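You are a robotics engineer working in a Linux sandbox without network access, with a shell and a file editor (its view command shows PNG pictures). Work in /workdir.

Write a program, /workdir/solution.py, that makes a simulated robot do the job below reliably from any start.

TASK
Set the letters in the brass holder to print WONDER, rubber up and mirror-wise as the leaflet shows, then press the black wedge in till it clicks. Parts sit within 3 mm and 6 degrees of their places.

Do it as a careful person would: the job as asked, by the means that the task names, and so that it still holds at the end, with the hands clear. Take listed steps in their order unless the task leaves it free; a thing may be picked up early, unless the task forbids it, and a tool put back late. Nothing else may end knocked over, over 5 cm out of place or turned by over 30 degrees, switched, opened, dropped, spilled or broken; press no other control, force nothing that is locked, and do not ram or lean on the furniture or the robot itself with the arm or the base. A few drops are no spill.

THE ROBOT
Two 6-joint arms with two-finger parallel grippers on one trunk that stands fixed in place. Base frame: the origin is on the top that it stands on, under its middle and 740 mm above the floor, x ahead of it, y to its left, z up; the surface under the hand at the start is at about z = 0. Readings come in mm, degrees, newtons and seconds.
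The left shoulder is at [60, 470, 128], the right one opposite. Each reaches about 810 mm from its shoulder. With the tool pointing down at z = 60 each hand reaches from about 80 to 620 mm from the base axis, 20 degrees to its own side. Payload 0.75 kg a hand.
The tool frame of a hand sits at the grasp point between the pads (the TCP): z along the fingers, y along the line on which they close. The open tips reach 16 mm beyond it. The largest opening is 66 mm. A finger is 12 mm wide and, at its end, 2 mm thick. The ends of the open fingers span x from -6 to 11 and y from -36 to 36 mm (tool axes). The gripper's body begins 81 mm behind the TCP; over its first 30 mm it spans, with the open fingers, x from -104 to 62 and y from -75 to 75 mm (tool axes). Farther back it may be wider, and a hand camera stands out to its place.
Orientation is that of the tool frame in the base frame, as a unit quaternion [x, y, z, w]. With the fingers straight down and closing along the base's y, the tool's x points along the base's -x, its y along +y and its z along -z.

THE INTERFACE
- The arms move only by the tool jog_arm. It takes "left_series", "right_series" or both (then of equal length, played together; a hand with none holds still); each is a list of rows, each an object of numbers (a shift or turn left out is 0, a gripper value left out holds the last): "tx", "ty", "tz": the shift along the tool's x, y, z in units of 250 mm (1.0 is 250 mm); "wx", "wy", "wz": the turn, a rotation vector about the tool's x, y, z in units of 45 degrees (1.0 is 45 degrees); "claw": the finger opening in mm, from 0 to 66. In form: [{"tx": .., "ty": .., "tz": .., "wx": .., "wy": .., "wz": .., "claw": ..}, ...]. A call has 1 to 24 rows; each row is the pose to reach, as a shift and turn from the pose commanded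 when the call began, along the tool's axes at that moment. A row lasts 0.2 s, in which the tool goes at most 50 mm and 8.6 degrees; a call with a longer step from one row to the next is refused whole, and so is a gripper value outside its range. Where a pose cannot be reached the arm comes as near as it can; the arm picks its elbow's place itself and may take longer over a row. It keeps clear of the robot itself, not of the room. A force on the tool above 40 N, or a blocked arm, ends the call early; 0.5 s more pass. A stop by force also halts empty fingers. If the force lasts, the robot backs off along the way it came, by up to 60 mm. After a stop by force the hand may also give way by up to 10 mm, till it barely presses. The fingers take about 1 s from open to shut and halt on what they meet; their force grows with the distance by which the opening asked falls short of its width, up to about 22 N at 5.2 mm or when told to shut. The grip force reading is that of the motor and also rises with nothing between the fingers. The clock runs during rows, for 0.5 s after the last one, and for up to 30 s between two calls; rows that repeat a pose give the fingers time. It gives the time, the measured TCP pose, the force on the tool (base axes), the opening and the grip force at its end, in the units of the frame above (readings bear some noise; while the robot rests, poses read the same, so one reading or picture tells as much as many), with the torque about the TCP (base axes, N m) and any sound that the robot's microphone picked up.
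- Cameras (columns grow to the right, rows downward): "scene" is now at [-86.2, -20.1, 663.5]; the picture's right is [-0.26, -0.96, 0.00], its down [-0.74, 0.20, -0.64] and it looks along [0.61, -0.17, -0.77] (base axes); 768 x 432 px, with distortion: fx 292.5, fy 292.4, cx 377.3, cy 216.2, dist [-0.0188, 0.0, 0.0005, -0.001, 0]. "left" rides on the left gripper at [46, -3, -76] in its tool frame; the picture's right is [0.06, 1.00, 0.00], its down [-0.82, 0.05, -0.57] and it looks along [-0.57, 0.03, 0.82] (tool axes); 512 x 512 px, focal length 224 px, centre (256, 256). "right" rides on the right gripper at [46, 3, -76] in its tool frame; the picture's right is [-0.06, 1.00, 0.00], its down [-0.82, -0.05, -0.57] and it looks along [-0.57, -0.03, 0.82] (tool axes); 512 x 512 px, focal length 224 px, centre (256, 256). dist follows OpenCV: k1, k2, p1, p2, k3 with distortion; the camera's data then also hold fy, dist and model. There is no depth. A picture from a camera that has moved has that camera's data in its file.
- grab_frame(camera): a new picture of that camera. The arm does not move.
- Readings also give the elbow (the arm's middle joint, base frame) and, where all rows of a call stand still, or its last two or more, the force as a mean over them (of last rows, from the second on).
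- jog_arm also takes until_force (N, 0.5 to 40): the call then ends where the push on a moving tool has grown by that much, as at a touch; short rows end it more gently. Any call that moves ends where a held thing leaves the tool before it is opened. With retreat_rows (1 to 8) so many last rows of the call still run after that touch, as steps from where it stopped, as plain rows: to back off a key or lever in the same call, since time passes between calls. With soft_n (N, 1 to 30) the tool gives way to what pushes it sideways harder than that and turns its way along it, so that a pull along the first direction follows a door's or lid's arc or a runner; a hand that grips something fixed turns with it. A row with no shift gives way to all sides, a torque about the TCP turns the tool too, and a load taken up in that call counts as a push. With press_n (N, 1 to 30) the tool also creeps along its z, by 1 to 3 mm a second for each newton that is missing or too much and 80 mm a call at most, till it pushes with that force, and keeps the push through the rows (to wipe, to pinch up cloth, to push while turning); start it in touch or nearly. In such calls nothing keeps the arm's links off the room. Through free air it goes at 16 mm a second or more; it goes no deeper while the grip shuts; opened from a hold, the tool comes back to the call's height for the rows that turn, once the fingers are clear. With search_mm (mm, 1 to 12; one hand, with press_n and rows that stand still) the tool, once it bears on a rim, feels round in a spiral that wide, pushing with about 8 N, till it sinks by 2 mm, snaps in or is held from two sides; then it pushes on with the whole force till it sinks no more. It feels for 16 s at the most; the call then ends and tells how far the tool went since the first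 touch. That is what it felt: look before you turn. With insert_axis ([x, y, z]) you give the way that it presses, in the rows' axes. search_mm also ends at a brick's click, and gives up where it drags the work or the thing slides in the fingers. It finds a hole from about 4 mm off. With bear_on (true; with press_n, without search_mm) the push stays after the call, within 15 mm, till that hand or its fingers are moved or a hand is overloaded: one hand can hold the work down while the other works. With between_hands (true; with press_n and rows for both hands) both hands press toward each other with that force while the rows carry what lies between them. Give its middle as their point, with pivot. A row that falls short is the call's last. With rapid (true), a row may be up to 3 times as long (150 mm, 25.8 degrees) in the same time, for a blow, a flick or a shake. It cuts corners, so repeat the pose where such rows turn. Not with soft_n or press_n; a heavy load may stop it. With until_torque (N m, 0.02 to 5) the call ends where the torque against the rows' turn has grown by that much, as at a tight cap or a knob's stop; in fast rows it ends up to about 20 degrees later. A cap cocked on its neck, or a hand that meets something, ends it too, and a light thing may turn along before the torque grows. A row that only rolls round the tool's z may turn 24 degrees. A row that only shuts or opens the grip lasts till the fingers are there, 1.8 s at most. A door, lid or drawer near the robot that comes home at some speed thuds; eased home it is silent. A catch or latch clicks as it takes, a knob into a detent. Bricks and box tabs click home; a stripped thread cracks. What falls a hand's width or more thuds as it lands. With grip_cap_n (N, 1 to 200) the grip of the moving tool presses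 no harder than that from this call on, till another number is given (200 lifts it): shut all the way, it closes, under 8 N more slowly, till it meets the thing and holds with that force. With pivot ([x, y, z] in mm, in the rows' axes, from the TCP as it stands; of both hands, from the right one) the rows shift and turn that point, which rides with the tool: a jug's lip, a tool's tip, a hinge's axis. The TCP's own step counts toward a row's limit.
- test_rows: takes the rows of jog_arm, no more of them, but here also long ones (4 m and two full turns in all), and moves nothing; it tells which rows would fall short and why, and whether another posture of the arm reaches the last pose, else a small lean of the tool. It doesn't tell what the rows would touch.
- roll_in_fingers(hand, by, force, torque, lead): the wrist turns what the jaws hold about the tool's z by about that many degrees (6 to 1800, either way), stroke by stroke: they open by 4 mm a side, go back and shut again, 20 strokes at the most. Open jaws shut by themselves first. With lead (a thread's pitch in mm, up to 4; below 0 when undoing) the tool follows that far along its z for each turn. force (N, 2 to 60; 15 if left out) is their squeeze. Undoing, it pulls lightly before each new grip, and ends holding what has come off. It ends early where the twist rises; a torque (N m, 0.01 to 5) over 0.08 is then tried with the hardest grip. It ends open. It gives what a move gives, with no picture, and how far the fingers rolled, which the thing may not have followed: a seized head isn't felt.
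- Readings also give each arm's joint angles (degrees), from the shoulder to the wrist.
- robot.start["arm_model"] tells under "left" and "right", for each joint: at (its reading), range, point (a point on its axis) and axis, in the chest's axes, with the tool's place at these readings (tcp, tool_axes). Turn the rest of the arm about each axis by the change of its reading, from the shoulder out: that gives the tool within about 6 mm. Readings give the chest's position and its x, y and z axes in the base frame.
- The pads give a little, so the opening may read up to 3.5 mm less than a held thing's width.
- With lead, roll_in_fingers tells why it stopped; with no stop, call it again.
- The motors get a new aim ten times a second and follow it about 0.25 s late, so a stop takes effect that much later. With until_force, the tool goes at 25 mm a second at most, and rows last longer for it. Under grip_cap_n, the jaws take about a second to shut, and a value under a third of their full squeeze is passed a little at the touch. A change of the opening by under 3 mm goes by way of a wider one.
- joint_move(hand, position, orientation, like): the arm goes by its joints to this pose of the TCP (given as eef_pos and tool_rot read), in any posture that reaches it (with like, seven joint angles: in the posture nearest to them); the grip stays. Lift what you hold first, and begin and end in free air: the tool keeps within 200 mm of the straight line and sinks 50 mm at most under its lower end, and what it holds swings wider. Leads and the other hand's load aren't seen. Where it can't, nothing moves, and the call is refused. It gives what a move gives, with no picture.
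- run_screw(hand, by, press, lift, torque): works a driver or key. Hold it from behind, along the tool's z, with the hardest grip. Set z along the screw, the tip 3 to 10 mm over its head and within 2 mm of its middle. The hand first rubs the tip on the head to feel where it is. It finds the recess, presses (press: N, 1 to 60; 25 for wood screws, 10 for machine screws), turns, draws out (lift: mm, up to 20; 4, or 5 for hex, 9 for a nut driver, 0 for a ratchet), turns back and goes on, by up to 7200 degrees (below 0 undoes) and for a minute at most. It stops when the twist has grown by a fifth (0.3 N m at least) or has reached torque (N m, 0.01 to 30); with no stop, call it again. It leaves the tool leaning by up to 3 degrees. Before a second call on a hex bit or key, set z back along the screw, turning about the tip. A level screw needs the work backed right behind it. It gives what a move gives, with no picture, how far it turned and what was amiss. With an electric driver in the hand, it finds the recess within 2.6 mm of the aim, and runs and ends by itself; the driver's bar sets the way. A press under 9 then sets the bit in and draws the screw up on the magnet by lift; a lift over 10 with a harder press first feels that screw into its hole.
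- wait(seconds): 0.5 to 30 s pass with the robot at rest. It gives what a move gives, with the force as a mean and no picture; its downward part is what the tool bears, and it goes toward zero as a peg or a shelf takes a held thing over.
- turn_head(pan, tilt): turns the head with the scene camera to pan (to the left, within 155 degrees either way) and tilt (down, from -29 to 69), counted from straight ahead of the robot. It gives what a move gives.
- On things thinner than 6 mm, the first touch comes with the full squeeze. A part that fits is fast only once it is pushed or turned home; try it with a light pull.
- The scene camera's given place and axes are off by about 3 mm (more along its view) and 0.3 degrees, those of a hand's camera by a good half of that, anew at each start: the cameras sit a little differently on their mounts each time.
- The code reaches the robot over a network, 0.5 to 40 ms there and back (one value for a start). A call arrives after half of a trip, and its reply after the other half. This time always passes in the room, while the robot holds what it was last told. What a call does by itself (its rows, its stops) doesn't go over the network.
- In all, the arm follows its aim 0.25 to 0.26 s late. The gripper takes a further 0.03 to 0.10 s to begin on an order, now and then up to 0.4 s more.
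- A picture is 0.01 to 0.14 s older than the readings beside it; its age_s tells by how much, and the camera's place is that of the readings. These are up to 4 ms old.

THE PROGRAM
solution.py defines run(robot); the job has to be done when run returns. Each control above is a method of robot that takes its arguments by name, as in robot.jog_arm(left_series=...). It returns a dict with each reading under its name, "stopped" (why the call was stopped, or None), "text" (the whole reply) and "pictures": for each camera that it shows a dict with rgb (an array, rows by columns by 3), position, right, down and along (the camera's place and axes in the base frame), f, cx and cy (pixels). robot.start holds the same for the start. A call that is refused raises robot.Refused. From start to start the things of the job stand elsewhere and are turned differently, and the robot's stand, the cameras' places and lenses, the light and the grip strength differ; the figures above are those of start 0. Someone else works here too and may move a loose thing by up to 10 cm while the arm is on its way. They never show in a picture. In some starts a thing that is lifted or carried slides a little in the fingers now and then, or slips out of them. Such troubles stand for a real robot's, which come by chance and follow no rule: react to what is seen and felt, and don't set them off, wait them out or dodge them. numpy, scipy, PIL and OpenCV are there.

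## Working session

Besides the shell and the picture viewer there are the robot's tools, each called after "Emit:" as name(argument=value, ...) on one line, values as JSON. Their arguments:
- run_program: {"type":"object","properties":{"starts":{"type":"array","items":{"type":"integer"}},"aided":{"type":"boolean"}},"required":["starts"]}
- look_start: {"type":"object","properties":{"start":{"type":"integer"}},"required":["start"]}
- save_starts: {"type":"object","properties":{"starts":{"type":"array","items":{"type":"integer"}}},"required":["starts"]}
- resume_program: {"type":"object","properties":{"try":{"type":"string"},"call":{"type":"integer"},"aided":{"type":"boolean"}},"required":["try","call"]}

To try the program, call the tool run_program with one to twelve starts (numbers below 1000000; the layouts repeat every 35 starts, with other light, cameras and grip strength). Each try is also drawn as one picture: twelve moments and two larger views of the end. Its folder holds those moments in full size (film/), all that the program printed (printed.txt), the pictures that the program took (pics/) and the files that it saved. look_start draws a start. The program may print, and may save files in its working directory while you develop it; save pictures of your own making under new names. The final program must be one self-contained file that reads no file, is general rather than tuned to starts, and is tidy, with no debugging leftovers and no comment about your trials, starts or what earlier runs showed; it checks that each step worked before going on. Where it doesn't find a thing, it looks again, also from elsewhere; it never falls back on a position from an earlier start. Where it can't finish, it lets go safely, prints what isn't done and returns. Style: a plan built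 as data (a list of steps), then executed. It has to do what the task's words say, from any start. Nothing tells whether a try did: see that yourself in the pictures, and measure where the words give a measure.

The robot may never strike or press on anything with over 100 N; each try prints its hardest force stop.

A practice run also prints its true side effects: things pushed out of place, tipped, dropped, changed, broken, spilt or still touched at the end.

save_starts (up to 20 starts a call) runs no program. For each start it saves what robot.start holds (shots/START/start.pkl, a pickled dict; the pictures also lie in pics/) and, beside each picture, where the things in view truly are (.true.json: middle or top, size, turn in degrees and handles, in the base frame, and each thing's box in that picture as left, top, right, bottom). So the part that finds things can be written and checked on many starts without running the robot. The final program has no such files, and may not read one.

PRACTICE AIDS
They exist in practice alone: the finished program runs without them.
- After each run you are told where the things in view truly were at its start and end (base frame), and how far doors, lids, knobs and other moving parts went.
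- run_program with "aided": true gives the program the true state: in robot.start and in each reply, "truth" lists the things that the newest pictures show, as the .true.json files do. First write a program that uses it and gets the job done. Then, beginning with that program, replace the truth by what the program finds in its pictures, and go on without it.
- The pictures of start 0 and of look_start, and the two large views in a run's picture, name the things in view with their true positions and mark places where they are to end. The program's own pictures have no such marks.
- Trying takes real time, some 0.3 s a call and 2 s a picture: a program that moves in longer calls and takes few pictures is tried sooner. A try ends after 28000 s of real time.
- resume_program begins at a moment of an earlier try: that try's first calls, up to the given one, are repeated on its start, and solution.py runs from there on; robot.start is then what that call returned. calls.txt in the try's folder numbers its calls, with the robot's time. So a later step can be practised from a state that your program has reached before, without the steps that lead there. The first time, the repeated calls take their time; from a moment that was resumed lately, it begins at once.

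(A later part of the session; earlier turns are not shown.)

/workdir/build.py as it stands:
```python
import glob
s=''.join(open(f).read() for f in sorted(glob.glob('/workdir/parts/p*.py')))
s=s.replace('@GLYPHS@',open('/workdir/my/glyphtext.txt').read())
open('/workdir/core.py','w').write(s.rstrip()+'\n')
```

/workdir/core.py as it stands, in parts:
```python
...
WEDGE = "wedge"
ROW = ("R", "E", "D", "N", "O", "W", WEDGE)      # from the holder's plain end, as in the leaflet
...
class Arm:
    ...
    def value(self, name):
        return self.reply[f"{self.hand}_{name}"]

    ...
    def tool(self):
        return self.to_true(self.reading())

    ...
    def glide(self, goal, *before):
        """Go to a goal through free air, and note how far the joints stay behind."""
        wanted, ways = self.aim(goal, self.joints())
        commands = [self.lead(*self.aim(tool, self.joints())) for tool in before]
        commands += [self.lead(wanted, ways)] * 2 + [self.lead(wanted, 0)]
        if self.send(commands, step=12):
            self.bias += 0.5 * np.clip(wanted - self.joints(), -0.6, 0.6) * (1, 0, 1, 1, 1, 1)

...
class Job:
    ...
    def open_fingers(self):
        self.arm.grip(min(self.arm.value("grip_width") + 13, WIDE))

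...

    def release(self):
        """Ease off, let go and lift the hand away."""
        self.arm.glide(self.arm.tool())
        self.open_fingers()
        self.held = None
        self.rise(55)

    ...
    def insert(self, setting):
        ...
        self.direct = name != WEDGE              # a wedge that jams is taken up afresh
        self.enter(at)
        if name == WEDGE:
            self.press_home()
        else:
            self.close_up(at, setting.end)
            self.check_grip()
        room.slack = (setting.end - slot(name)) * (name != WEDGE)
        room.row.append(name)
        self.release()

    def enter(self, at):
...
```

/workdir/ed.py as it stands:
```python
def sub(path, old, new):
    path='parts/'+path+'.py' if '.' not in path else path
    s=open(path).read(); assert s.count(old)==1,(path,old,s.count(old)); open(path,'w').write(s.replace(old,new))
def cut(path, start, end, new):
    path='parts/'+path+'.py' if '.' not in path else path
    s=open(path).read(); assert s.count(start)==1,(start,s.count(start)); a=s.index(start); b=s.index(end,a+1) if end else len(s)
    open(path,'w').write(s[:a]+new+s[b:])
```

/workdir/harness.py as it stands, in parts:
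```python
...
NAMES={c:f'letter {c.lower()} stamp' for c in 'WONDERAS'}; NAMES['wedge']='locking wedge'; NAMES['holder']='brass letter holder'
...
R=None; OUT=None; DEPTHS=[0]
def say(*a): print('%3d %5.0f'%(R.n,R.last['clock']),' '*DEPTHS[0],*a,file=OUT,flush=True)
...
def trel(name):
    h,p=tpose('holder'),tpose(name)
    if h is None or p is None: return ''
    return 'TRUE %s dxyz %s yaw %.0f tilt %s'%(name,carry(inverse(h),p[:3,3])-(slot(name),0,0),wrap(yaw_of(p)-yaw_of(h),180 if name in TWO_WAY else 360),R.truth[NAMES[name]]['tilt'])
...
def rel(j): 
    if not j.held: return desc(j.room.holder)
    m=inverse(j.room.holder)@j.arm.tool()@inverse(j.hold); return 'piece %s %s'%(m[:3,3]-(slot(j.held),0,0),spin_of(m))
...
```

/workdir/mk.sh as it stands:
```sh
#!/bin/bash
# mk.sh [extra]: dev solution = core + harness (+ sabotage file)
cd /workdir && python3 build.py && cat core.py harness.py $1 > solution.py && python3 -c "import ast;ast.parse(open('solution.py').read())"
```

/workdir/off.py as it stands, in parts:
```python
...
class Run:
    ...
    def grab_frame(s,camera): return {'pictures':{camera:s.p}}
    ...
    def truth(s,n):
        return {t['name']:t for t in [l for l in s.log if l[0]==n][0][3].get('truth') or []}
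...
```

Emit:
run_program(starts=[312,301,303,316,320,321], aided=true)

```text
start 312: the program ran to its end; ended at 299 s after 219 calls; force stops 0; side effects: none; picture: runs/061_start312/film.png
truly, at the start (base frame, mm): brass letter holder middle [301.0, -274.0, 12.0], turned 59.0 degrees; letter r stamp middle [289.0, -397.0, 16.0], turned 57.0 degrees; letter e stamp middle [423.0, 10.0, 16.0], turned -110.0 degrees; letter d stamp middle [420.0, -241.0, 16.0], turned -111.0 degrees; letter n stamp middle [413.0, -351.0, 16.0], turned -166.0 degrees; letter o stamp middle [357.0, -54.0, 16.0], turned -113.0 degrees; letter w stamp middle [190.0, -6.0, 16.0], turned -47.0 degrees; locking wedge middle [140.0, -178.0, 14.0], turned 58.0 degrees; shrine column middle [423.0, 395.0, 69.0], turned -90.0 degrees; shrine column middle [423.0, 335.0, 69.0], turned -90.0 degrees; letter s stamp middle [338.0, -410.0, 16.0], turned -90.0 degrees; shrine plinth middle [318.0, 545.0, 10.0], turned -90.0 degrees; column stand middle [423.0, 365.0, 10.0], turned -90.0 degrees; leaflet middle [626.0, 545.0, 133.0], turned -90.0 degrees; shrine roof middle [298.0, 320.0, 22.0], turned -90.0 degrees; brass finial middle [413.0, 270.0, 15.0], turned -90.0 degrees
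truly, at the end (base frame, mm): brass letter holder middle [302.0, -274.0, 12.0], turned 59.0 degrees; letter r stamp middle [272.0, -324.0, 27.0], turned 59.0 degrees; letter e stamp middle [280.0, -310.0, 27.0], turned 59.0 degrees; letter d stamp middle [288.0, -296.0, 27.0], turned 59.0 degrees; letter n stamp middle [298.0, -280.0, 27.0], turned -121.0 degrees; letter o stamp middle [308.0, -263.0, 27.0], turned -121.0 degrees; letter w stamp middle [321.0, -242.0, 27.0], turned 59.0 degrees; locking wedge middle [332.0, -222.0, 25.0], turned -121.0 degrees; shrine column middle [423.0, 395.0, 69.0], turned -90.0 degrees; letter s stamp middle [338.0, -410.0, 16.0], turned -90.0 degrees; shrine column middle [423.0, 335.0, 69.0], turned -90.0 degrees; shrine plinth middle [318.0, 545.0, 10.0], turned -90.0 degrees; column stand middle [423.0, 365.0, 10.0], turned -90.0 degrees; leaflet middle [626.0, 545.0, 133.0], turned -90.0 degrees; shrine roof middle [298.0, 320.0, 22.0], turned -90.0 degrees; brass finial middle [413.0, 270.0, 15.0], turned -90.0 degrees
WONDER is set and the wedge has clicked.
calls 219 clock 298.7 cpu 8

start 301: the program ran to its end; ended at 482 s after 284 calls; force stops 0; side effects: none; picture: runs/061_start301/film.png
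truly, at the start (base frame, mm): brass letter holder middle [462.0, -23.0, 12.0], turned 95.0 degrees; letter r stamp middle [264.0, -278.0, 16.0], turned -94.0 degrees; letter e stamp middle [490.0, -301.0, 16.0], turned -116.0 degrees; letter d stamp middle [398.0, 39.0, 16.0], turned -89.0 degrees; letter n stamp middle [152.0, -208.0, 16.0], turned -143.0 degrees; letter o stamp middle [345.0, -501.0, 16.0], turned -31.0 degrees; letter w stamp middle [438.0, -175.0, 16.0], turned -113.0 degrees; locking wedge middle [96.0, -46.0, 14.0], turned 91.0 degrees; letter a stamp middle [268.0, -20.0, 16.0], turned -90.0 degrees; letter s stamp middle [338.0, -410.0, 16.0], turned -90.0 degrees; brass finial middle [413.0, 220.0, 15.0], turned -90.0 degrees; brass finial middle [413.0, 270.0, 15.0], turned -90.0 degrees; leaflet middle [622.0, -185.0, 133.0], turned -89.0 degrees; shrine roof middle [298.0, 320.0, 22.0], turned -90.0 degrees; shrine column middle [423.0, 335.0, 69.0], turned -90.0 degrees; column stand middle [423.0, 365.0, 10.0], turned -90.0 degrees
truly, at the end (base frame, mm): brass letter holder middle [459.0, -26.0, 12.0], turned 95.0 degrees; letter r stamp middle [464.0, -85.0, 27.0], turned 95.0 degrees; letter e stamp middle [463.0, -69.0, 27.0], turned 95.0 degrees; letter d stamp middle [462.0, -53.0, 27.0], turned 95.0 degrees; letter n stamp middle [460.0, -34.0, 27.0], turned 95.0 degrees; letter o stamp middle [458.0, -13.0, 27.0], turned 95.0 degrees; letter w stamp middle [456.0, 11.0, 27.0], turned 95.0 degrees; locking wedge middle [454.0, 33.0, 25.0], turned -85.0 degrees; shrine column middle [423.0, 395.0, 69.0], turned -90.0 degrees; shrine column middle [423.0, 335.0, 69.0], turned -90.0 degrees; letter s stamp middle [338.0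, -410.0, 16.0], turned -90.0 degrees; column stand middle [423.0, 365.0, 10.0], turned -90.0 degrees; shrine plinth middle [318.0, 545.0, 10.0], turned -90.0 degrees; leaflet middle [626.0, 545.0, 133.0], turned -90.0 degrees; shrine roof middle [298.0, 320.0, 22.0], turned -90.0 degrees; brass finial middle [413.0, 270.0, 15.0], turned -90.0 degrees
WONDER is set and the wedge has clicked.
calls 284 clock 482.4 cpu 15

start 303: the program ran to its end; ended at 440 s after 378 calls; force stops 0; side effects: none; picture: runs/061_start303/film.png
truly, at the start (base frame, mm): brass letter holder middle [233.0, 89.0, 12.0], turned -44.0 degrees; letter r stamp middle [370.0, -195.0, 16.0], turned 79.0 degrees; letter e stamp middle [375.0, 14.0, 16.0], turned 122.0 degrees; letter d stamp middle [344.0, 99.0, 16.0], turned 33.0 degrees; letter n stamp middle [216.0, -463.0, 16.0], turned 67.0 degrees; letter o stamp middle [329.0, -327.0, 16.0], turned 143.0 degrees; letter w stamp middle [453.0, -64.0, 16.0], turned 71.0 degrees; locking wedge middle [328.0, -210.0, 14.0], turned 51.0 degrees; letter a stamp middle [268.0, -20.0, 16.0], turned -90.0 degrees; letter s stamp middle [338.0, -410.0, 16.0], turned -90.0 degrees; brass finial middle [413.0, 220.0, 15.0], turned -90.0 degrees; leaflet middle [616.0, -183.0, 133.0], turned -92.0 degrees; brass finial middle [413.0, 270.0, 15.0], turned -90.0 degrees; shrine column middle [423.0, 335.0, 69.0], turned -90.0 degrees; shrine roof middle [298.0, 320.0, 22.0], turned -90.0 degrees; moss paint tub middle [678.0, 105.0, 23.0], turned -90.0 degrees
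truly, at the end (base frame, mm): brass letter holder middle [233.0, 89.0, 12.0], turned -44.0 degrees; letter r stamp middle [190.0, 129.0, 27.0], turned -44.0 degrees; letter e stamp middle [201.0, 119.0, 27.0], turned -43.0 degrees; letter d stamp middle [213.0, 107.0, 27.0], turned -43.0 degrees; letter n stamp middle [227.0, 94.0, 27.0], turned -43.0 degrees; letter o stamp middle [242.0, 81.0, 27.0], turned -43.0 degrees; letter w stamp middle [260.0, 64.0, 27.0], turned -43.0 degrees; locking wedge middle [276.0, 48.0, 25.0], turned -43.0 degrees; shrine column middle [423.0, 395.0, 69.0], turned -90.0 degrees; shrine column middle [423.0, 335.0, 69.0], turned -90.0 degrees; letter s stamp middle [338.0, -410.0, 16.0], turned -90.0 degrees; shrine plinth middle [318.0, 545.0, 10.0], turned -90.0 degrees; column stand middle [423.0, 365.0, 10.0], turned -90.0 degrees; leaflet middle [627.0, 545.0, 133.0], turned -90.0 degrees; shrine roof middle [298.0, 320.0, 22.0], turned -90.0 degrees; brass finial middle [413.0, 270.0, 15.0], turned -90.0 degrees
WONDER is set and the wedge has clicked.
calls 378 clock 440.4 cpu 12

start 316: the program ran to its end; ended at 524 s after 377 calls; force stops 0; side effects: none; picture: runs/061_start316/film.png
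truly, at the start (base frame, mm): brass letter holder middle [299.0, -206.0, 12.0], turned -153.0 degrees; letter r stamp middle [399.0, -77.0, 16.0], turned -17.0 degrees; letter e stamp middle [356.0, 132.0, 16.0], turned 19.0 degrees; letter d stamp middle [165.0, -225.0, 16.0], turned -144.0 degrees; letter n stamp middle [244.0, -400.0, 16.0], turned -80.0 degrees; letter o stamp middle [291.0, -360.0, 16.0], turned -122.0 degrees; letter w stamp middle [242.0, -121.0, 16.0], turned 170.0 degrees; locking wedge middle [319.0, 14.0, 14.0], turned 15.0 degrees; letter a stamp middle [268.0, -20.0, 16.0], turned -90.0 degrees; brass finial middle [413.0, 220.0, 15.0], turned -90.0 degrees; letter s stamp middle [338.0, -410.0, 16.0], turned -90.0 degrees; brass finial middle [413.0, 270.0, 15.0], turned -90.0 degrees; shrine roof middle [298.0, 320.0, 22.0], turned -90.0 degrees; shrine column middle [423.0, 335.0, 69.0], turned -90.0 degrees; leaflet middle [627.0, -186.0, 133.0], turned -90.0 degrees; column stand middle [423.0, 365.0, 10.0], turned -90.0 degrees
truly, at the end (base frame, mm): brass letter holder middle [302.0, -204.0, 12.0], turned -153.0 degrees; letter r stamp middle [354.0, -177.0, 27.0], turned -153.0 degrees; letter e stamp middle [340.0, -184.0, 27.0], turned -153.0 degrees; letter d stamp middle [325.0, -191.0, 27.0], turned -152.0 degrees; letter n stamp middle [309.0, -200.0, 27.0], turned -152.0 degrees; letter o stamp middle [291.0, -209.0, 27.0], turned 28.0 degrees; letter w stamp middle [269.0, -221.0, 27.0], turned -152.0 degrees; locking wedge middle [249.0, -231.0, 25.0], turned 28.0 degrees; shrine column middle [423.0, 395.0, 69.0], turned -90.0 degrees; shrine column middle [423.0, 335.0, 69.0], turned -90.0 degrees; letter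 s stamp middle [338.0, -410.0, 16.0], turned -90.0 degrees; shrine plinth middle [318.0, 545.0, 10.0], turned -90.0 degrees; column stand middle [423.0, 365.0, 10.0], turned -90.0 degrees; leaflet middle [626.0, 545.0, 133.0], turned -90.0 degrees; shrine roof middle [298.0, 320.0, 22.0], turned -90.0 degrees; brass finial middle [413.0, 270.0, 15.0], turned -90.0 degrees
Trying to set the N: the N has left the fingers.
Trying to set the N: stopped in row 15 (right hand): the held thing left the tool; the commanded pose is now the measured one.
WONDER is set and the wedge has clicked.
calls 377 clock 523.7 cpu 19

start 320: the program ran to its end; ended at 515 s after 393 calls; force stops 0; side effects: none; picture: runs/061_start320/film.png
truly, at the start (base frame, mm): brass letter holder middle [223.0, 115.0, 12.0], turned -83.0 degrees; letter r stamp middle [434.0, -168.0, 16.0], turned -56.0 degrees; letter e stamp middle [298.0, -27.0, 16.0], turned 71.0 degrees; letter d stamp middle [337.0, -178.0, 16.0], turned -19.0 degrees; letter n stamp middle [197.0, -427.0, 16.0], turned 129.0 degrees; letter o stamp middle [137.0, -186.0, 16.0], turned 55.0 degrees; letter w stamp middle [424.0, -9.0, 16.0], turned -138.0 degrees; locking wedge middle [306.0, -83.0, 14.0], turned -116.0 degrees; brass finial middle [363.0, 220.0, 15.0], turned -90.0 degrees; brass finial middle [363.0, 270.0, 15.0], turned -90.0 degrees; shrine column middle [373.0, 335.0, 69.0], turned -90.0 degrees; letter a stamp middle [218.0, -20.0, 16.0], turned -90.0 degrees; letter s stamp middle [288.0, -410.0, 16.0], turned -90.0 degrees; leaflet middle [573.0, -193.0, 133.0], turned -92.0 degrees; shrine roof middle [248.0, 320.0, 22.0], turned -90.0 degrees; shrine column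 middle [373.0, 395.0, 69.0], turned -90.0 degrees
truly, at the end (base frame, mm): brass letter holder middle [223.0, 116.0, 12.0], turned -83.0 degrees; letter r stamp middle [215.0, 174.0, 27.0], turned -83.0 degrees; letter e stamp middle [218.0, 158.0, 27.0], turned -83.0 degrees; letter d stamp middle [220.0, 142.0, 27.0], turned -83.0 degrees; letter n stamp middle [222.0, 123.0, 27.0], turned -83.0 degrees; letter o stamp middle [224.0, 103.0, 27.0], turned -83.0 degrees; letter w stamp middle [228.0, 79.0, 27.0], turned -83.0 degrees; locking wedge middle [230.0, 57.0, 25.0], turned 97.0 degrees; shrine column middle [373.0, 395.0, 69.0], turned -90.0 degrees; shrine column middle [373.0, 335.0, 69.0], turned -90.0 degrees; leaflet middle [576.0, 545.0, 133.0], turned -90.0 degrees; column stand middle [373.0, 365.0, 10.0], turned -90.0 degrees; letter s stamp middle [288.0, -410.0, 16.0], turned -90.0 degrees; shrine plinth middle [268.0, 545.0, 10.0], turned -90.0 degrees; brass finial middle [363.0, 270.0, 15.0], turned -90.0 degrees; shrine roof middle [248.0, 320.0, 22.0], turned -90.0 degrees
Trying to set the R: the R is not where it was.
WONDER is set and the wedge has clicked.
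calls 393 clock 514.9 cpu 16

start 321: the program ran to its end; ended at 352 s after 323 calls; force stops 0; side effects: none; picture: runs/061_start321/film.png
truly, at the start (base frame, mm): brass letter holder middle [197.0, -231.0, 12.0], turned -4.0 degrees; letter r stamp middle [190.0, -409.0, 16.0], turned 79.0 degrees; letter e stamp middle [399.0, -200.0, 16.0], turned 141.0 degrees; letter d stamp middle [290.0, -136.0, 16.0], turned -93.0 degrees; letter n stamp middle [305.0, -218.0, 16.0], turned 131.0 degrees; letter o stamp middle [414.0, -158.0, 16.0], turned -70.0 degrees; letter w stamp middle [351.0, -115.0, 16.0], turned 156.0 degrees; locking wedge middle [352.0, -217.0, 14.0], turned 78.0 degrees; shrine column middle [423.0, 395.0, 69.0], turned -90.0 degrees; shrine column middle [423.0, 335.0, 69.0], turned -90.0 degrees; shrine plinth middle [318.0, 545.0, 10.0], turned -90.0 degrees; column stand middle [423.0, 365.0, 10.0], turned -90.0 degrees; leaflet middle [626.0, 545.0, 133.0], turned -90.0 degrees; shrine roof middle [298.0, 320.0, 22.0], turned -90.0 degrees; brass finial middle [413.0, 270.0, 15.0], turned -90.0 degrees; letter s stamp middle [338.0, -410.0, 16.0], turned -90.0 degrees
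truly, at the end (base frame, mm): brass letter holder middle [194.0, -231.0, 12.0], turned -4.0 degrees; letter r stamp middle [136.0, -226.0, 27.0], turned -4.0 degrees; letter e stamp middle [152.0, -228.0, 27.0], turned -4.0 degrees; letter d stamp middle [168.0, -229.0, 27.0], turned -4.0 degrees; letter n stamp middle [187.0, -230.0, 27.0], turned -4.0 degrees; letter o stamp middle [207.0, -232.0, 27.0], turned 176.0 degrees; letter w stamp middle [232.0, -233.0, 27.0], turned -5.0 degrees; locking wedge middle [254.0, -235.0, 25.0], turned 176.0 degrees; shrine column middle [423.0, 395.0, 69.0], turned -90.0 degrees; shrine column middle [423.0, 335.0, 69.0], turned -90.0 degrees; shrine plinth middle [318.0, 545.0, 10.0], turned -90.0 degrees; column stand middle [423.0, 365.0, 10.0], turned -90.0 degrees; letter s stamp middle [338.0, -410.0, 16.0], turned -90.0 degrees; leaflet middle [626.0, 545.0, 133.0], turned -90.0 degrees; shrine roof middle [298.0, 320.0, 22.0], turned -90.0 degrees; brass finial middle [413.0, 270.0, 15.0], turned -90.0 degrees
WONDER is set and the wedge has clicked.
calls 323 clock 352.1 cpu 11
```

```bash
cd /workdir; for d in runs/061_start*; do echo "== $d"; grep "RELEASE\|!!\|STOP\|check_row" $d/res.txt | cut -c1-170; done
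```

```text
== runs/061_start301
 42    58   RELEASE R foot 11.0 tilt 1 prev tilt None piece [1.5 0.  9.4] [-0.1 -0.6  0.1] TRUE R dxyz [ 1.3 -1.  11. ] yaw 0 tilt 1
 48    71  check_row -> slack 1.0 TRUE R dxyz [ 1.4 -0.  11. ] yaw 0 tilt 0
 80   116   RELEASE E foot 14.0 tilt 1 prev tilt 0 piece [ 3.1  0.2 14.9] [-0.2 -0.1 -0.2] TRUE E dxyz [ 2.9 -0.5 14. ] yaw 0 tilt 1
 86   130  check_row -> slack 2.0 TRUE E dxyz [ 2.9  0.5 11. ] yaw 0 tilt 0
142   230   RELEASE D foot 11.0 tilt 0 prev tilt 0 piece [ 1.2 -0.6 11.4] [-0.1 -0.3  0.1] TRUE D dxyz [ 1.5 -1.2 11. ] yaw 0 tilt 0
147   238  check_row -> slack 1.5 TRUE D dxyz [ 1.5 -1.2 11. ] yaw 0 tilt 0
174   279   RELEASE N foot 12.0 tilt 2 prev tilt 0 piece [2.4 1.4 9.7] [ -0.9  -0.4 179.9] TRUE N dxyz [ 0.7 -0.5 12. ] yaw 1 tilt 2
180   292  check_row -> slack 0.0 TRUE N dxyz [ 0.7 -0.5 11. ] yaw -1 tilt 0
209   341   RELEASE O foot 11.0 tilt 1 prev tilt 0 piece [ 1.5  0.3 10.1] [   0.3   -0.2 -179.7] TRUE O dxyz [ 0.1  0.1 11. ] yaw 1 tilt 1
215   354  check_row -> slack 0.0 TRUE O dxyz [ 0.1  0.1 11. ] yaw 1 tilt 0
240   393   RELEASE W foot 11.0 tilt 0 prev tilt 0 piece [0.7 1.8 9.3] [-0.5 -0.4  0.2] TRUE W dxyz [-0.1 -0.2 11. ] yaw 0 tilt 0
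246   407  check_row -> slack 0.0 TRUE W dxyz [-0.1 -0.2 11. ] yaw 0 tilt 0
282   475  check_row -> slack 0.0 TRUE wedge dxyz [ 0.5 -0.2 11. ] yaw 0 tilt 0
== runs/061_start303
 65    95   RELEASE R foot 11.0 tilt 0 prev tilt None piece [-3.  -1.5  9.5] [-0.3 -0.3 -0.1] TRUE R dxyz [-0.1 -1.1 11. ] yaw 1 tilt 0
 70   102  check_row -> slack 0.5 TRUE R dxyz [-0.1 -1.1 11. ] yaw 1 tilt 0
 96   140   RELEASE E foot 11.0 tilt 0 prev tilt 0 piece [-0.1 -1.2  9. ] [-0.1 -0.5  0. ] TRUE E dxyz [ 2.  -0.7 11. ] yaw 1 tilt 0
101   148  check_row -> slack 2.5 TRUE E dxyz [ 2.  -0.7 11. ] yaw 0 tilt 0
123   177   RELEASE D foot 11.0 tilt 0 prev tilt 0 piece [-1.9 -1.  10.4] [-0.3 -0.6  0. ] TRUE D dxyz [ 0.4 -0.3 11. ] yaw 1 tilt 0
128   185  check_row -> slack 0.5 TRUE D dxyz [ 0.4 -0.3 11. ] yaw 1 tilt 0
267   267   RELEASE N foot 11.0 tilt 0 prev tilt 0 piece [ 1.8 -1.   9.6] [-0.1 -0.3 -0. ] TRUE N dxyz [-0.  -0.6 11. ] yaw 0 tilt 0
272   275  check_row -> slack 0.5 TRUE N dxyz [-0.  -0.6 11. ] yaw 0 tilt 0
308   326   RELEASE O foot 11.0 tilt 1 prev tilt 1 piece [0.  0.5 9.8] [-0.1  0.2 -0. ] TRUE O dxyz [-0.9  0.3 11. ] yaw 0 tilt 1
314   339  check_row -> slack 0.0 TRUE O dxyz [-0.9  0.3 11. ] yaw 0 tilt 0
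341   376   RELEASE W foot 11.0 tilt 0 prev tilt 0 piece [ 0.2  0.5 10.3] [ 0.2  0.1 -0.1] TRUE W dxyz [-0.4  0.1 11. ] yaw 0 tilt 0
347   388  check_row -> slack 0.0 TRUE W dxyz [-0.4  0.1 11. ] yaw 0 tilt 0
376   433  check_row -> slack 0.0 TRUE wedge dxyz [ 0.7  0.4 11. ] yaw 1 tilt 0
== runs/061_start312
 32    38   RELEASE R foot 11.0 tilt 0 prev tilt None piece [-0.5 -0.5  9.2] [-0.4 -0.6  0.1] TRUE R dxyz [ 1.7 -0.4 11. ] yaw 0 tilt 0
 37    45  check_row -> slack 1.0 TRUE R dxyz [ 1.7 -0.4 11. ] yaw 0 tilt 0
 69    88   RELEASE E foot 11.0 tilt 1 prev tilt 0 piece [0.4 0.3 8.7] [-0.1 -0.2 -0. ] TRUE E dxyz [ 1.7  0.8 11. ] yaw 0 tilt 1
 74    96  check_row -> slack 1.5 TRUE E dxyz [ 2.2 -0.  11. ] yaw 0 tilt 0
100   132   RELEASE D foot 11.0 tilt 0 prev tilt 0 piece [ 0.3 -0.1  8.3] [-0.3 -0.3  0. ] TRUE D dxyz [ 1.9  0.3 11. ] yaw 0 tilt 0
105   139  check_row -> slack 2.0 TRUE D dxyz [ 1.9  0.3 11. ] yaw 0 tilt 0
129   170   RELEASE N foot 11.0 tilt 1 prev tilt 0 piece [1.1 0.6 9.1] [-0.4 -0.4 -0.3] TRUE N dxyz [ 0.   1.2 11. ] yaw 0 tilt 1
134   178  check_row -> slack 0.5 TRUE N dxyz [ 0.5  0.3 11. ] yaw 0 tilt 0
159   209   RELEASE O foot 11.0 tilt 1 prev tilt 0 piece [-0.   0.   8.7] [-0.2 -0.2 -0.1] TRUE O dxyz [-0.4  0.5 11. ] yaw 0 tilt 1
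164   217  check_row -> slack 0.0 TRUE O dxyz [-0.4  0.5 11. ] yaw 0 tilt 0
188   251   RELEASE W foot 11.0 tilt 1 prev tilt 0 piece [1.  0.2 9.3] [-0.  -0.4 -0.2] TRUE W dxyz [ 0.9  0.7 11. ] yaw 0 tilt 1
193   259  check_row -> slack 0.0 TRUE W dxyz [ 0.9  0.7 11. ] yaw 0 tilt 0
218   296  check_row -> slack 0.0 TRUE wedge dxyz [ 1.3  1.1 11. ] yaw 0 tilt 0
== runs/061_start316
 42    53   RELEASE R foot 11.0 tilt 1 prev tilt None piece [-0.3 -0.3 11.4] [ 0.2 -0.   0.1] TRUE R dxyz [ 0.  -0.4 11. ] yaw 0 tilt 1
 47    60  check_row -> slack 1.0 TRUE R dxyz [ 0.  -0.4 11. ] yaw 0 tilt 0
 96   140   RELEASE E foot 11.0 tilt 2 prev tilt 13 piece [ 2.1 -0.8 11. ] [ 0.1 -0.5 -0.1] TRUE E dxyz [ 2.3 -0.6 11. ] yaw 0 tilt 2
101   148  check_row -> slack 3.5 TRUE E dxyz [ 2.3 -0.6 11. ] yaw 1 tilt 0
130   185   RELEASE D foot 11.0 tilt 1 prev tilt 0 piece [ 0.7 -0.7 10.2] [-0.3  0.6  0.3] TRUE D dxyz [ 1.5 -0.3 11. ] yaw 0 tilt 1
135   192  check_row -> slack 2.5 TRUE D dxyz [ 1.1  1.1 11. ] yaw 0 tilt 0
147   210   !! pick the N has left the fingers
185   258   STOP stopped in row 15 (right hand): the held thing left the tool; the commanded pose is now the measured one
185   258   !! put_down stopped in row 15 (right hand): the held thing left the tool; the commanded pose is now the measured one
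283   392   RELEASE N foot 11.0 tilt 1 prev tilt 4 piece [ 2.7 -0.4  9.8] [ 0.  -0.4 -0. ] TRUE N dxyz [ 0.6 -0.7 11. ] yaw -1 tilt 1
288   399  check_row -> slack 1.5 TRUE N dxyz [ 0.6 -0.7 11. ] yaw 0 tilt 0
312   432   RELEASE O foot 11.0 tilt 0 prev tilt 0 piece [-0.6 -0.5  8.7] [-0.1  0.3 -0.1] TRUE O dxyz [-0.8 -0.7 11. ] yaw 0 tilt 0
317   439  check_row -> slack 0.0 TRUE O dxyz [-0.4  0.1 11. ] yaw 0 tilt 0
340   466   RELEASE W foot 11.0 tilt 0 prev tilt 0 piece [-1.1 -0.5 10.6] [ 0.  -0.2 -0. ] TRUE W dxyz [-1.4 -0.9 11. ] yaw 0 tilt 0
345   474  check_row -> slack 0.0 TRUE W dxyz [-0.1 -0.5 11. ] yaw 0 tilt 0
375   518  check_row -> slack 0.0 TRUE wedge dxyz [ 0.8 -0.  11. ] yaw 1 tilt 0
== runs/061_start320
 22    30   !! pick the R is not where it was
119   175   RELEASE R foot 11.0 tilt 1 prev tilt None piece [ 1.7 -1.4  9.4] [ 0.  -0.7  0.1] TRUE R dxyz [ 2.  -1.1 11. ] yaw 0 tilt 1
124   183  check_row -> slack 1.5 TRUE R dxyz [ 2.2 -0.1 11. ] yaw 0 tilt 0
154   222   RELEASE E foot 11.0 tilt 1 prev tilt 0 piece [ 1.2 -1.  10.1] [ 0.4 -1.4  0.1] TRUE E dxyz [ 0.8  0.2 11. ] yaw 0 tilt 1
159   229  check_row -> slack 0.5 TRUE E dxyz [ 1.7  0.  11. ] yaw 0 tilt 0
190   270   RELEASE D foot 12.0 tilt 3 prev tilt 3 piece [ 0.3  0.8 10.5] [ 0.  -0.5  0. ] TRUE D dxyz [ 0.4  0.2 12. ] yaw 0 tilt 3
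196   282  check_row -> slack 0.5 TRUE D dxyz [ 1.4  0.1 11. ] yaw 0 tilt 0
290   361   RELEASE N foot 11.0 tilt 1 prev tilt 0 piece [-1.3 -0.3  8.2] [ 0.3 -0.9  0.2] TRUE N dxyz [ 0.7 -0.1 11. ] yaw 0 tilt 1
295   368  check_row -> slack 1.5 TRUE N dxyz [ 1.7 -0.3 11. ] yaw 0 tilt 0
324   410   RELEASE O foot 13.0 tilt 1 prev tilt 1 piece [ 1.3  0.9 12.5] [ 0.1 -0.4 -0.1] TRUE O dxyz [-0.7  0.5 13. ] yaw 0 tilt 1
330   422  check_row -> slack 2.0 TRUE O dxyz [ 1.2  0.3 11. ] yaw 1 tilt 0
358   458   RELEASE W foot 11.0 tilt 1 prev tilt 0 piece [-1.7 -0.9 10.7] [0.1 0.3 0. ] TRUE W dxyz [-0.9  0.6 11. ] yaw 0 tilt 1
363   466  check_row -> slack 1.0 TRUE W dxyz [ 0.1  0.5 11. ] yaw 0 tilt 0
391   508  check_row -> slack 0.0 TRUE wedge dxyz [ 0.7 -0.2 11. ] yaw 0 tilt 0
== runs/061_start321
133    80   RELEASE R foot 11.0 tilt 4 prev tilt None piece [-0.8 -0.6 11.9] [0.6 0.1 0.2] TRUE R dxyz [ 0.4  0.9 11. ] yaw -1 tilt 4
138    87  check_row -> slack 0.0 TRUE R dxyz [ 0.5 -0.1 11. ] yaw -1 tilt 0
165   125   RELEASE E foot 14.0 tilt 4 prev tilt 0 piece [ 1.6 -2.2 11.2] [-0.1  0.1  0. ] TRUE E dxyz [ 0.9  0.1 14. ] yaw -1 tilt 4
170   133  check_row -> slack 0.0 TRUE E dxyz [ 0. -1. 11.] yaw 0 tilt 0
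194   162   RELEASE D foot 11.0 tilt 2 prev tilt 2 piece [ 2.9 -1.9  9.3] [ 1.  -0.5  0.2] TRUE D dxyz [ 3.5  0.4 11. ] yaw 0 tilt 2
199   169  check_row -> slack 5.0 TRUE D dxyz [ 3.6 -0.6 11. ] yaw 0 tilt 0
226   207   RELEASE N foot 11.0 tilt 2 prev tilt 0 piece [ 2.9 -0.1 12.2] [ 0.2 -0.1  0.1] TRUE N dxyz [ 0.7  0.5 11. ] yaw 0 tilt 2
231   215  check_row -> slack 0.5 TRUE N dxyz [ 0.7  0.5 11. ] yaw 0 tilt 0
257   254   RELEASE O foot 11.0 tilt 1 prev tilt 0 piece [-1.5 -1.2  9.4] [ 0.5 -0.4 -0.1] TRUE O dxyz [ 1.1 -0.  11. ] yaw -1 tilt 1
262   261  check_row -> slack 0.0 TRUE O dxyz [ 1.1 -0.  11. ] yaw -1 tilt 0
290   300   RELEASE W foot 11.0 tilt 1 prev tilt 0 piece [-0.6 -1.   9.7] [ 0.9 -0.3  0.2] TRUE W dxyz [ 1.9 -0.3 11. ] yaw 0 tilt 1
295   308  check_row -> slack 0.5 TRUE W dxyz [ 0.9 -0.3 11. ] yaw 0 tilt 0
322   348  check_row -> slack 0.0 TRUE wedge dxyz [ 1.4  0.2 11. ] yaw 0 tilt 0
```

```bash
cd /workdir && for a in "301 RELEASE E" "321 RELEASE E" "320 RELEASE O" "316 RELEASE E" "316 RELEASE N"; do s=${a%% *}; p=${a#* }; echo "== $a"; grep -B14 "$p" runs/061_start$s/res.txt | grep "push\|RELEASE\|insert\|pick ->\|SLID\|sight_holder ->" | cut -c1-150; done
```

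```text
== 301 RELEASE E
 60    86  pick -> E right w 20.8 direct 1 hold [-5.4 -0.2 30.5] pitch 12
 60    86  insert E cost 1.7 slack 0 entry 8
 63    92   sight_holder -> piece [50.4 10.6 66.8] [-0.4 -0.1  0.4] TRUE E dxyz [49.8  8.4 69. ] yaw 0 tilt 0
 67    97     SLID [ 0.4 -0.3  2.5] [-0.4  0.1 -0.1] {'on_brass': True}
 67    97   sight_holder -> piece [ 9.7  1.6 32.8] [4.5 0.  0. ] TRUE E dxyz [ 8.9 -0.  31. ] yaw 0 tilt 5
 72   103     push piece [ 8.6  3.1 22.6] [ 4.6 -0.4 -0.1] F [ 1.7 -2.6  5.7] w 20.8
 73   105     push piece [ 8.4 -1.  22.1] [ 4.7 -0.1  0.2] F [-2.8  4.3 -0.4] w 20.8
 74   107     push piece [ 9.5 -0.2 17.6] [ 3.6 -0.   0.2] F [ 4.7 -4.1 -0.2] w 20.8
 75   108     push piece [ 8.5  0.1 12.6] [-0.1  0.   0. ] F [ 3.3 -4.7 -0. ] w 20.8
 76   111     push piece [ 0.7  0.9 13.8] [-0.1 -0.6  0.1] F [ 6.5 -7.3 -2.2] w 20.8
 77   114     push piece [ 2.   0.2 12.4] [0.1 0.2 0.1] F [-3.7  5.3  3.5] w 20.8
 78   115     push piece [ 2.3  0.3 12.4] [-0.2 -0.1 -0.1] F [ 0.4 -1.8  5.7] w 20.8
 80   116   RELEASE E foot 14.0 tilt 1 prev tilt 0 piece [ 3.1  0.2 14.9] [-0.2 -0.1 -0.2] TRUE E dxyz [ 2.9 -0.5 14. ] yaw 0 tilt 1
== 321 RELEASE E
149   106   sight_holder -> piece [-34.    4.5  60.6] [0.7 0.2 0.7] TRUE E dxyz [-32.8   9.7  60. ] yaw 0 tilt 3
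154   112   sight_holder -> piece [ 7.3  5.8 26.9] [5.1 0.1 0.3] TRUE E dxyz [ 5.5  6.4 29. ] yaw -1 tilt 2
157   116     push piece [ 6.8  3.5 20.9] [ 5.6 -0.2  0. ] F [1.3 1.  1.8] w 20.9
158   117     push piece [ 6.8 -1.3 20.7] [4.5 0.1 0.3] F [ 0.   0.5 -0.5] w 20.9
159   118     push piece [ 6.7 -2.2 18.3] [ 3.7 -0.1  0.3] F [-1.  -1.6  0.6] w 20.9
160   120     push piece [ 6.7 -2.2 11.8] [-0.2 -0.1 -0. ] F [-0.9 -2.2 -0.3] w 20.9
161   122     push piece [ 0.8 -2.1 13.3] [-0.8 -0.2 -0.3] F [ 3.4  0.6 -1. ] w 20.9
162   123     push piece [ 1.1 -2.2 11.2] [-0.3  0.3  0. ] F [1.4 2.3 4.5] w 20.9
163   124     push piece [ 1.5 -2.1 11.1] [-0.1  0.1  0. ] F [ 0.5 -0.5  7.8] w 20.9
165   125   RELEASE E foot 14.0 tilt 4 prev tilt 0 piece [ 1.6 -2.2 11.2] [-0.1  0.1  0. ] TRUE E dxyz [ 0.9  0.1 14. ] yaw -1 tilt 4
== 320 RELEASE O
307   386  pick -> O right w 20.8 direct 1 hold [ 5.2  0.2 33.5] pitch 11
307   386  insert O cost 1.5 slack 2 entry 8
309   391   sight_holder -> piece [ 0.7  4.7 64.4] [ 0.1 -0.  -0.8] TRUE O dxyz [-0.3  4.5 66. ] yaw -1 tilt 1
312   394     SLID [-0.5  0.   2. ] [-0.5  0.7 -0.1] {'on_brass': True}
312   394   sight_holder -> piece [ 7.5  4.2 32.4] [ 4.5  1.1 -0.3] TRUE O dxyz [ 6.6  2.6 32. ] yaw 0 tilt 4
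316   399     push piece [ 8.9  2.4 20.8] [ 4.9  0.  -0.2] F [-1.9  1.6  0.1] w 20.8
317   400     push piece [10.4  0.4 18.8] [ 4.8 -0.4 -0.5] F [-0.2  0.6 -1.1] w 20.8
318   402     push piece [ 9.3  0.3 16.1] [ 3.8  0.5 -0.2] F [-2.1  0.4  0.2] w 20.8
319   403     push piece [ 8.1  0.3 10.8] [ 0.1  0.  -0.2] F [ 5.7 -2.4  2.4] w 20.8
320   406     push piece [ 1.1  1.  11.1] [ 0.  -0.4 -0.2] F [10.4 -3.2  2.3] w 20.8
321   408     push piece [ 1.7  0.7 11.3] [-0.1 -0.6 -0.1] F [-1.4  0.3  0.2] w 20.8
322   409     push piece [ 1.6  0.9 10.8] [ 0.1 -0.4 -0.2] F [-1.7  1.6  5.8] w 20.8
324   410   RELEASE O foot 13.0 tilt 1 prev tilt 1 piece [ 1.3  0.9 12.5] [ 0.1 -0.4 -0.1] TRUE O dxyz [-0.7  0.5 13. ] yaw 0 tilt 1
== 316 RELEASE E
 80   117     SLID [1.8 0.3 0.7] [ 0.6 -0.8  0.1] {}
 80   117  pick -> E right w 20.9 direct 1 hold [-4.6  0.  32.1] pitch -1
 80   117  insert E cost 0.0 slack 0 entry 8
 83   124   sight_holder -> piece [-44.1   1.2  64.5] [-1.1  1.1  0.6] TRUE E dxyz [-44.6  -0.2  65. ] yaw 1 tilt 0
 86   127   sight_holder -> piece [ 9.8 -1.  29.9] [ 5.1 -0.3 -0. ] TRUE E dxyz [ 7.7 -3.3 29. ] yaw 0 tilt 6
 88   130     push piece [ 7.5  2.9 21.6] [ 4.3  0.9 -0. ] F [-0.  -0.8  7.2] w 20.9
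 89   131     push piece [ 8.3  0.  19.7] [ 5.   0.1 -0. ] F [ 3.1  1.2 -0.5] w 20.9
 90   132     push piece [ 8.   0.3 15.6] [ 3.6 -0.1 -0.1] F [-1.7 -0.   0.6] w 20.9
 91   134     push piece [ 8.3  0.  10.9] [ 0.1 -0.7  0.5] F [-0.7 -0.6  6.8] w 20.9
 92   136     push piece [ 1.9 -0.9 10.9] [ 0.3 -0.8  0.1] F [12.2  4.1  6.1] w 20.9
 93   138     push piece [ 2.  -0.8 10.9] [ 0.5 -0.7  0.3] F [-0.3 -0.6  4.1] w 20.9
 94   139     push piece [ 2.1 -0.9 10.8] [ 0.2 -0.6 -0.1] F [0.2 0.9 8.3] w 20.9
 96   140   RELEASE E foot 11.0 tilt 2 prev tilt 13 piece [ 2.1 -0.8 11. ] [ 0.1 -0.5 -0.1] TRUE E dxyz [ 2.3 -0.6 11. ] yaw 0 tilt 2
== 316 RELEASE N
267   369     SLID [ 2.   0.2 -0. ] [ 0.2 -0.7  0.1] {}
267   369  pick -> N right w 20.9 direct 1 hold [-4.3 -0.1 32.1] pitch -1
267   369  insert N cost 0.0 slack 0 entry 10
270   375   sight_holder -> piece [27.9 -3.2 59.5] [-0.1  0.1  0.7] TRUE N dxyz [27.3 -3.6 61. ] yaw 0 tilt 0
273   378   sight_holder -> piece [11.7  2.2 30.1] [ 4.7 -0.  -0.2] TRUE N dxyz [ 9.1  0.4 30. ] yaw -1 tilt 5
275   381     push piece [ 7.9  2.9 20.8] [ 4.9  0.8 -0. ] F [ 1.1 -0.3  4.1] w 20.9
276   382     push piece [ 8.7 -1.  20.8] [ 4.4  0.7 -0. ] F [-0.4  1.   1.2] w 20.9
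277   384     push piece [ 8.7  0.2 17. ] [ 3.3  0.7 -0.1] F [-2.7 -0.4 -0.8] w 20.9
278   385     push piece [9.3 0.  9.7] [-0.   0.4 -0.1] F [-1.8 -0.5  0.4] w 20.9
279   388     push piece [ 2.5 -0.6  9.8] [ 0.2 -0.8  0.2] F [12.7  3.3  7.1] w 20.9
280   389     push piece [ 2.6 -0.4  9.9] [ 0.1 -0.9  0.1] F [ 0.7 -1.3  1. ] w 20.9
281   390     push piece [ 2.6 -0.6  9.6] [-0.1 -0.4 -0. ] F [ 1.7 -0.4  9.9] w 20.9
283   392   RELEASE N foot 11.0 tilt 1 prev tilt 4 piece [ 2.7 -0.4  9.8] [ 0.  -0.4 -0. ] TRUE N dxyz [ 0.6 -0.7 11. ] yaw -1 tilt 1
```

```bash
cd /workdir && python3 - <<'EOF'
from ed import *
sub('p5','''    def release(self):
        """Ease off, let go and lift the hand away."""
        self.arm.glide(self.arm.tool())
        self.open_fingers()
''','''    def release(self, ease_off=True):
        """Let go and lift the hand away."""
        if ease_off:
            self.arm.glide(self.arm.tool())
        self.open_fingers()
''')
sub('p5','''        room.row.append(name)
        self.release()
''','''        room.row.append(name)
        self.release(ease_off=name == WEDGE)     # easing off may lift a letter from the floor
''')
EOF
cat > sab_rel.py <<'EOF'

def watch_release(R):
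    rl=Job.release
    def release(j,**k):
        n=j.held
        def show(tag):
            R.grab_frame(camera=j.arm.hand); t=R.truth[NAMES[n]]; i=ROW.index(n); p=R.truth[NAMES[ROW[i-1]]] if i else None
            say(tag,n,'foot',t['foot_top_z'][0],'tilt',t['tilt'],'prev tilt',p and p['tilt'],rel(j),trel(n),'F',j.arm.value('force'))
        if n in j.room.row and n!=WEDGE and R.truth:
            show('RELEASE'); o=j.open_fingers
            def op(): o(); show('OPENED ')
            j.open_fingers=op
            try: rl(j,**k)
            finally: del j.open_fingers
        else: rl(j,**k)
    Job.release=release
def sabotage(R): watch_release(R)
EOF
./mk.sh sab_rel.py
```

```text
(no output)
```

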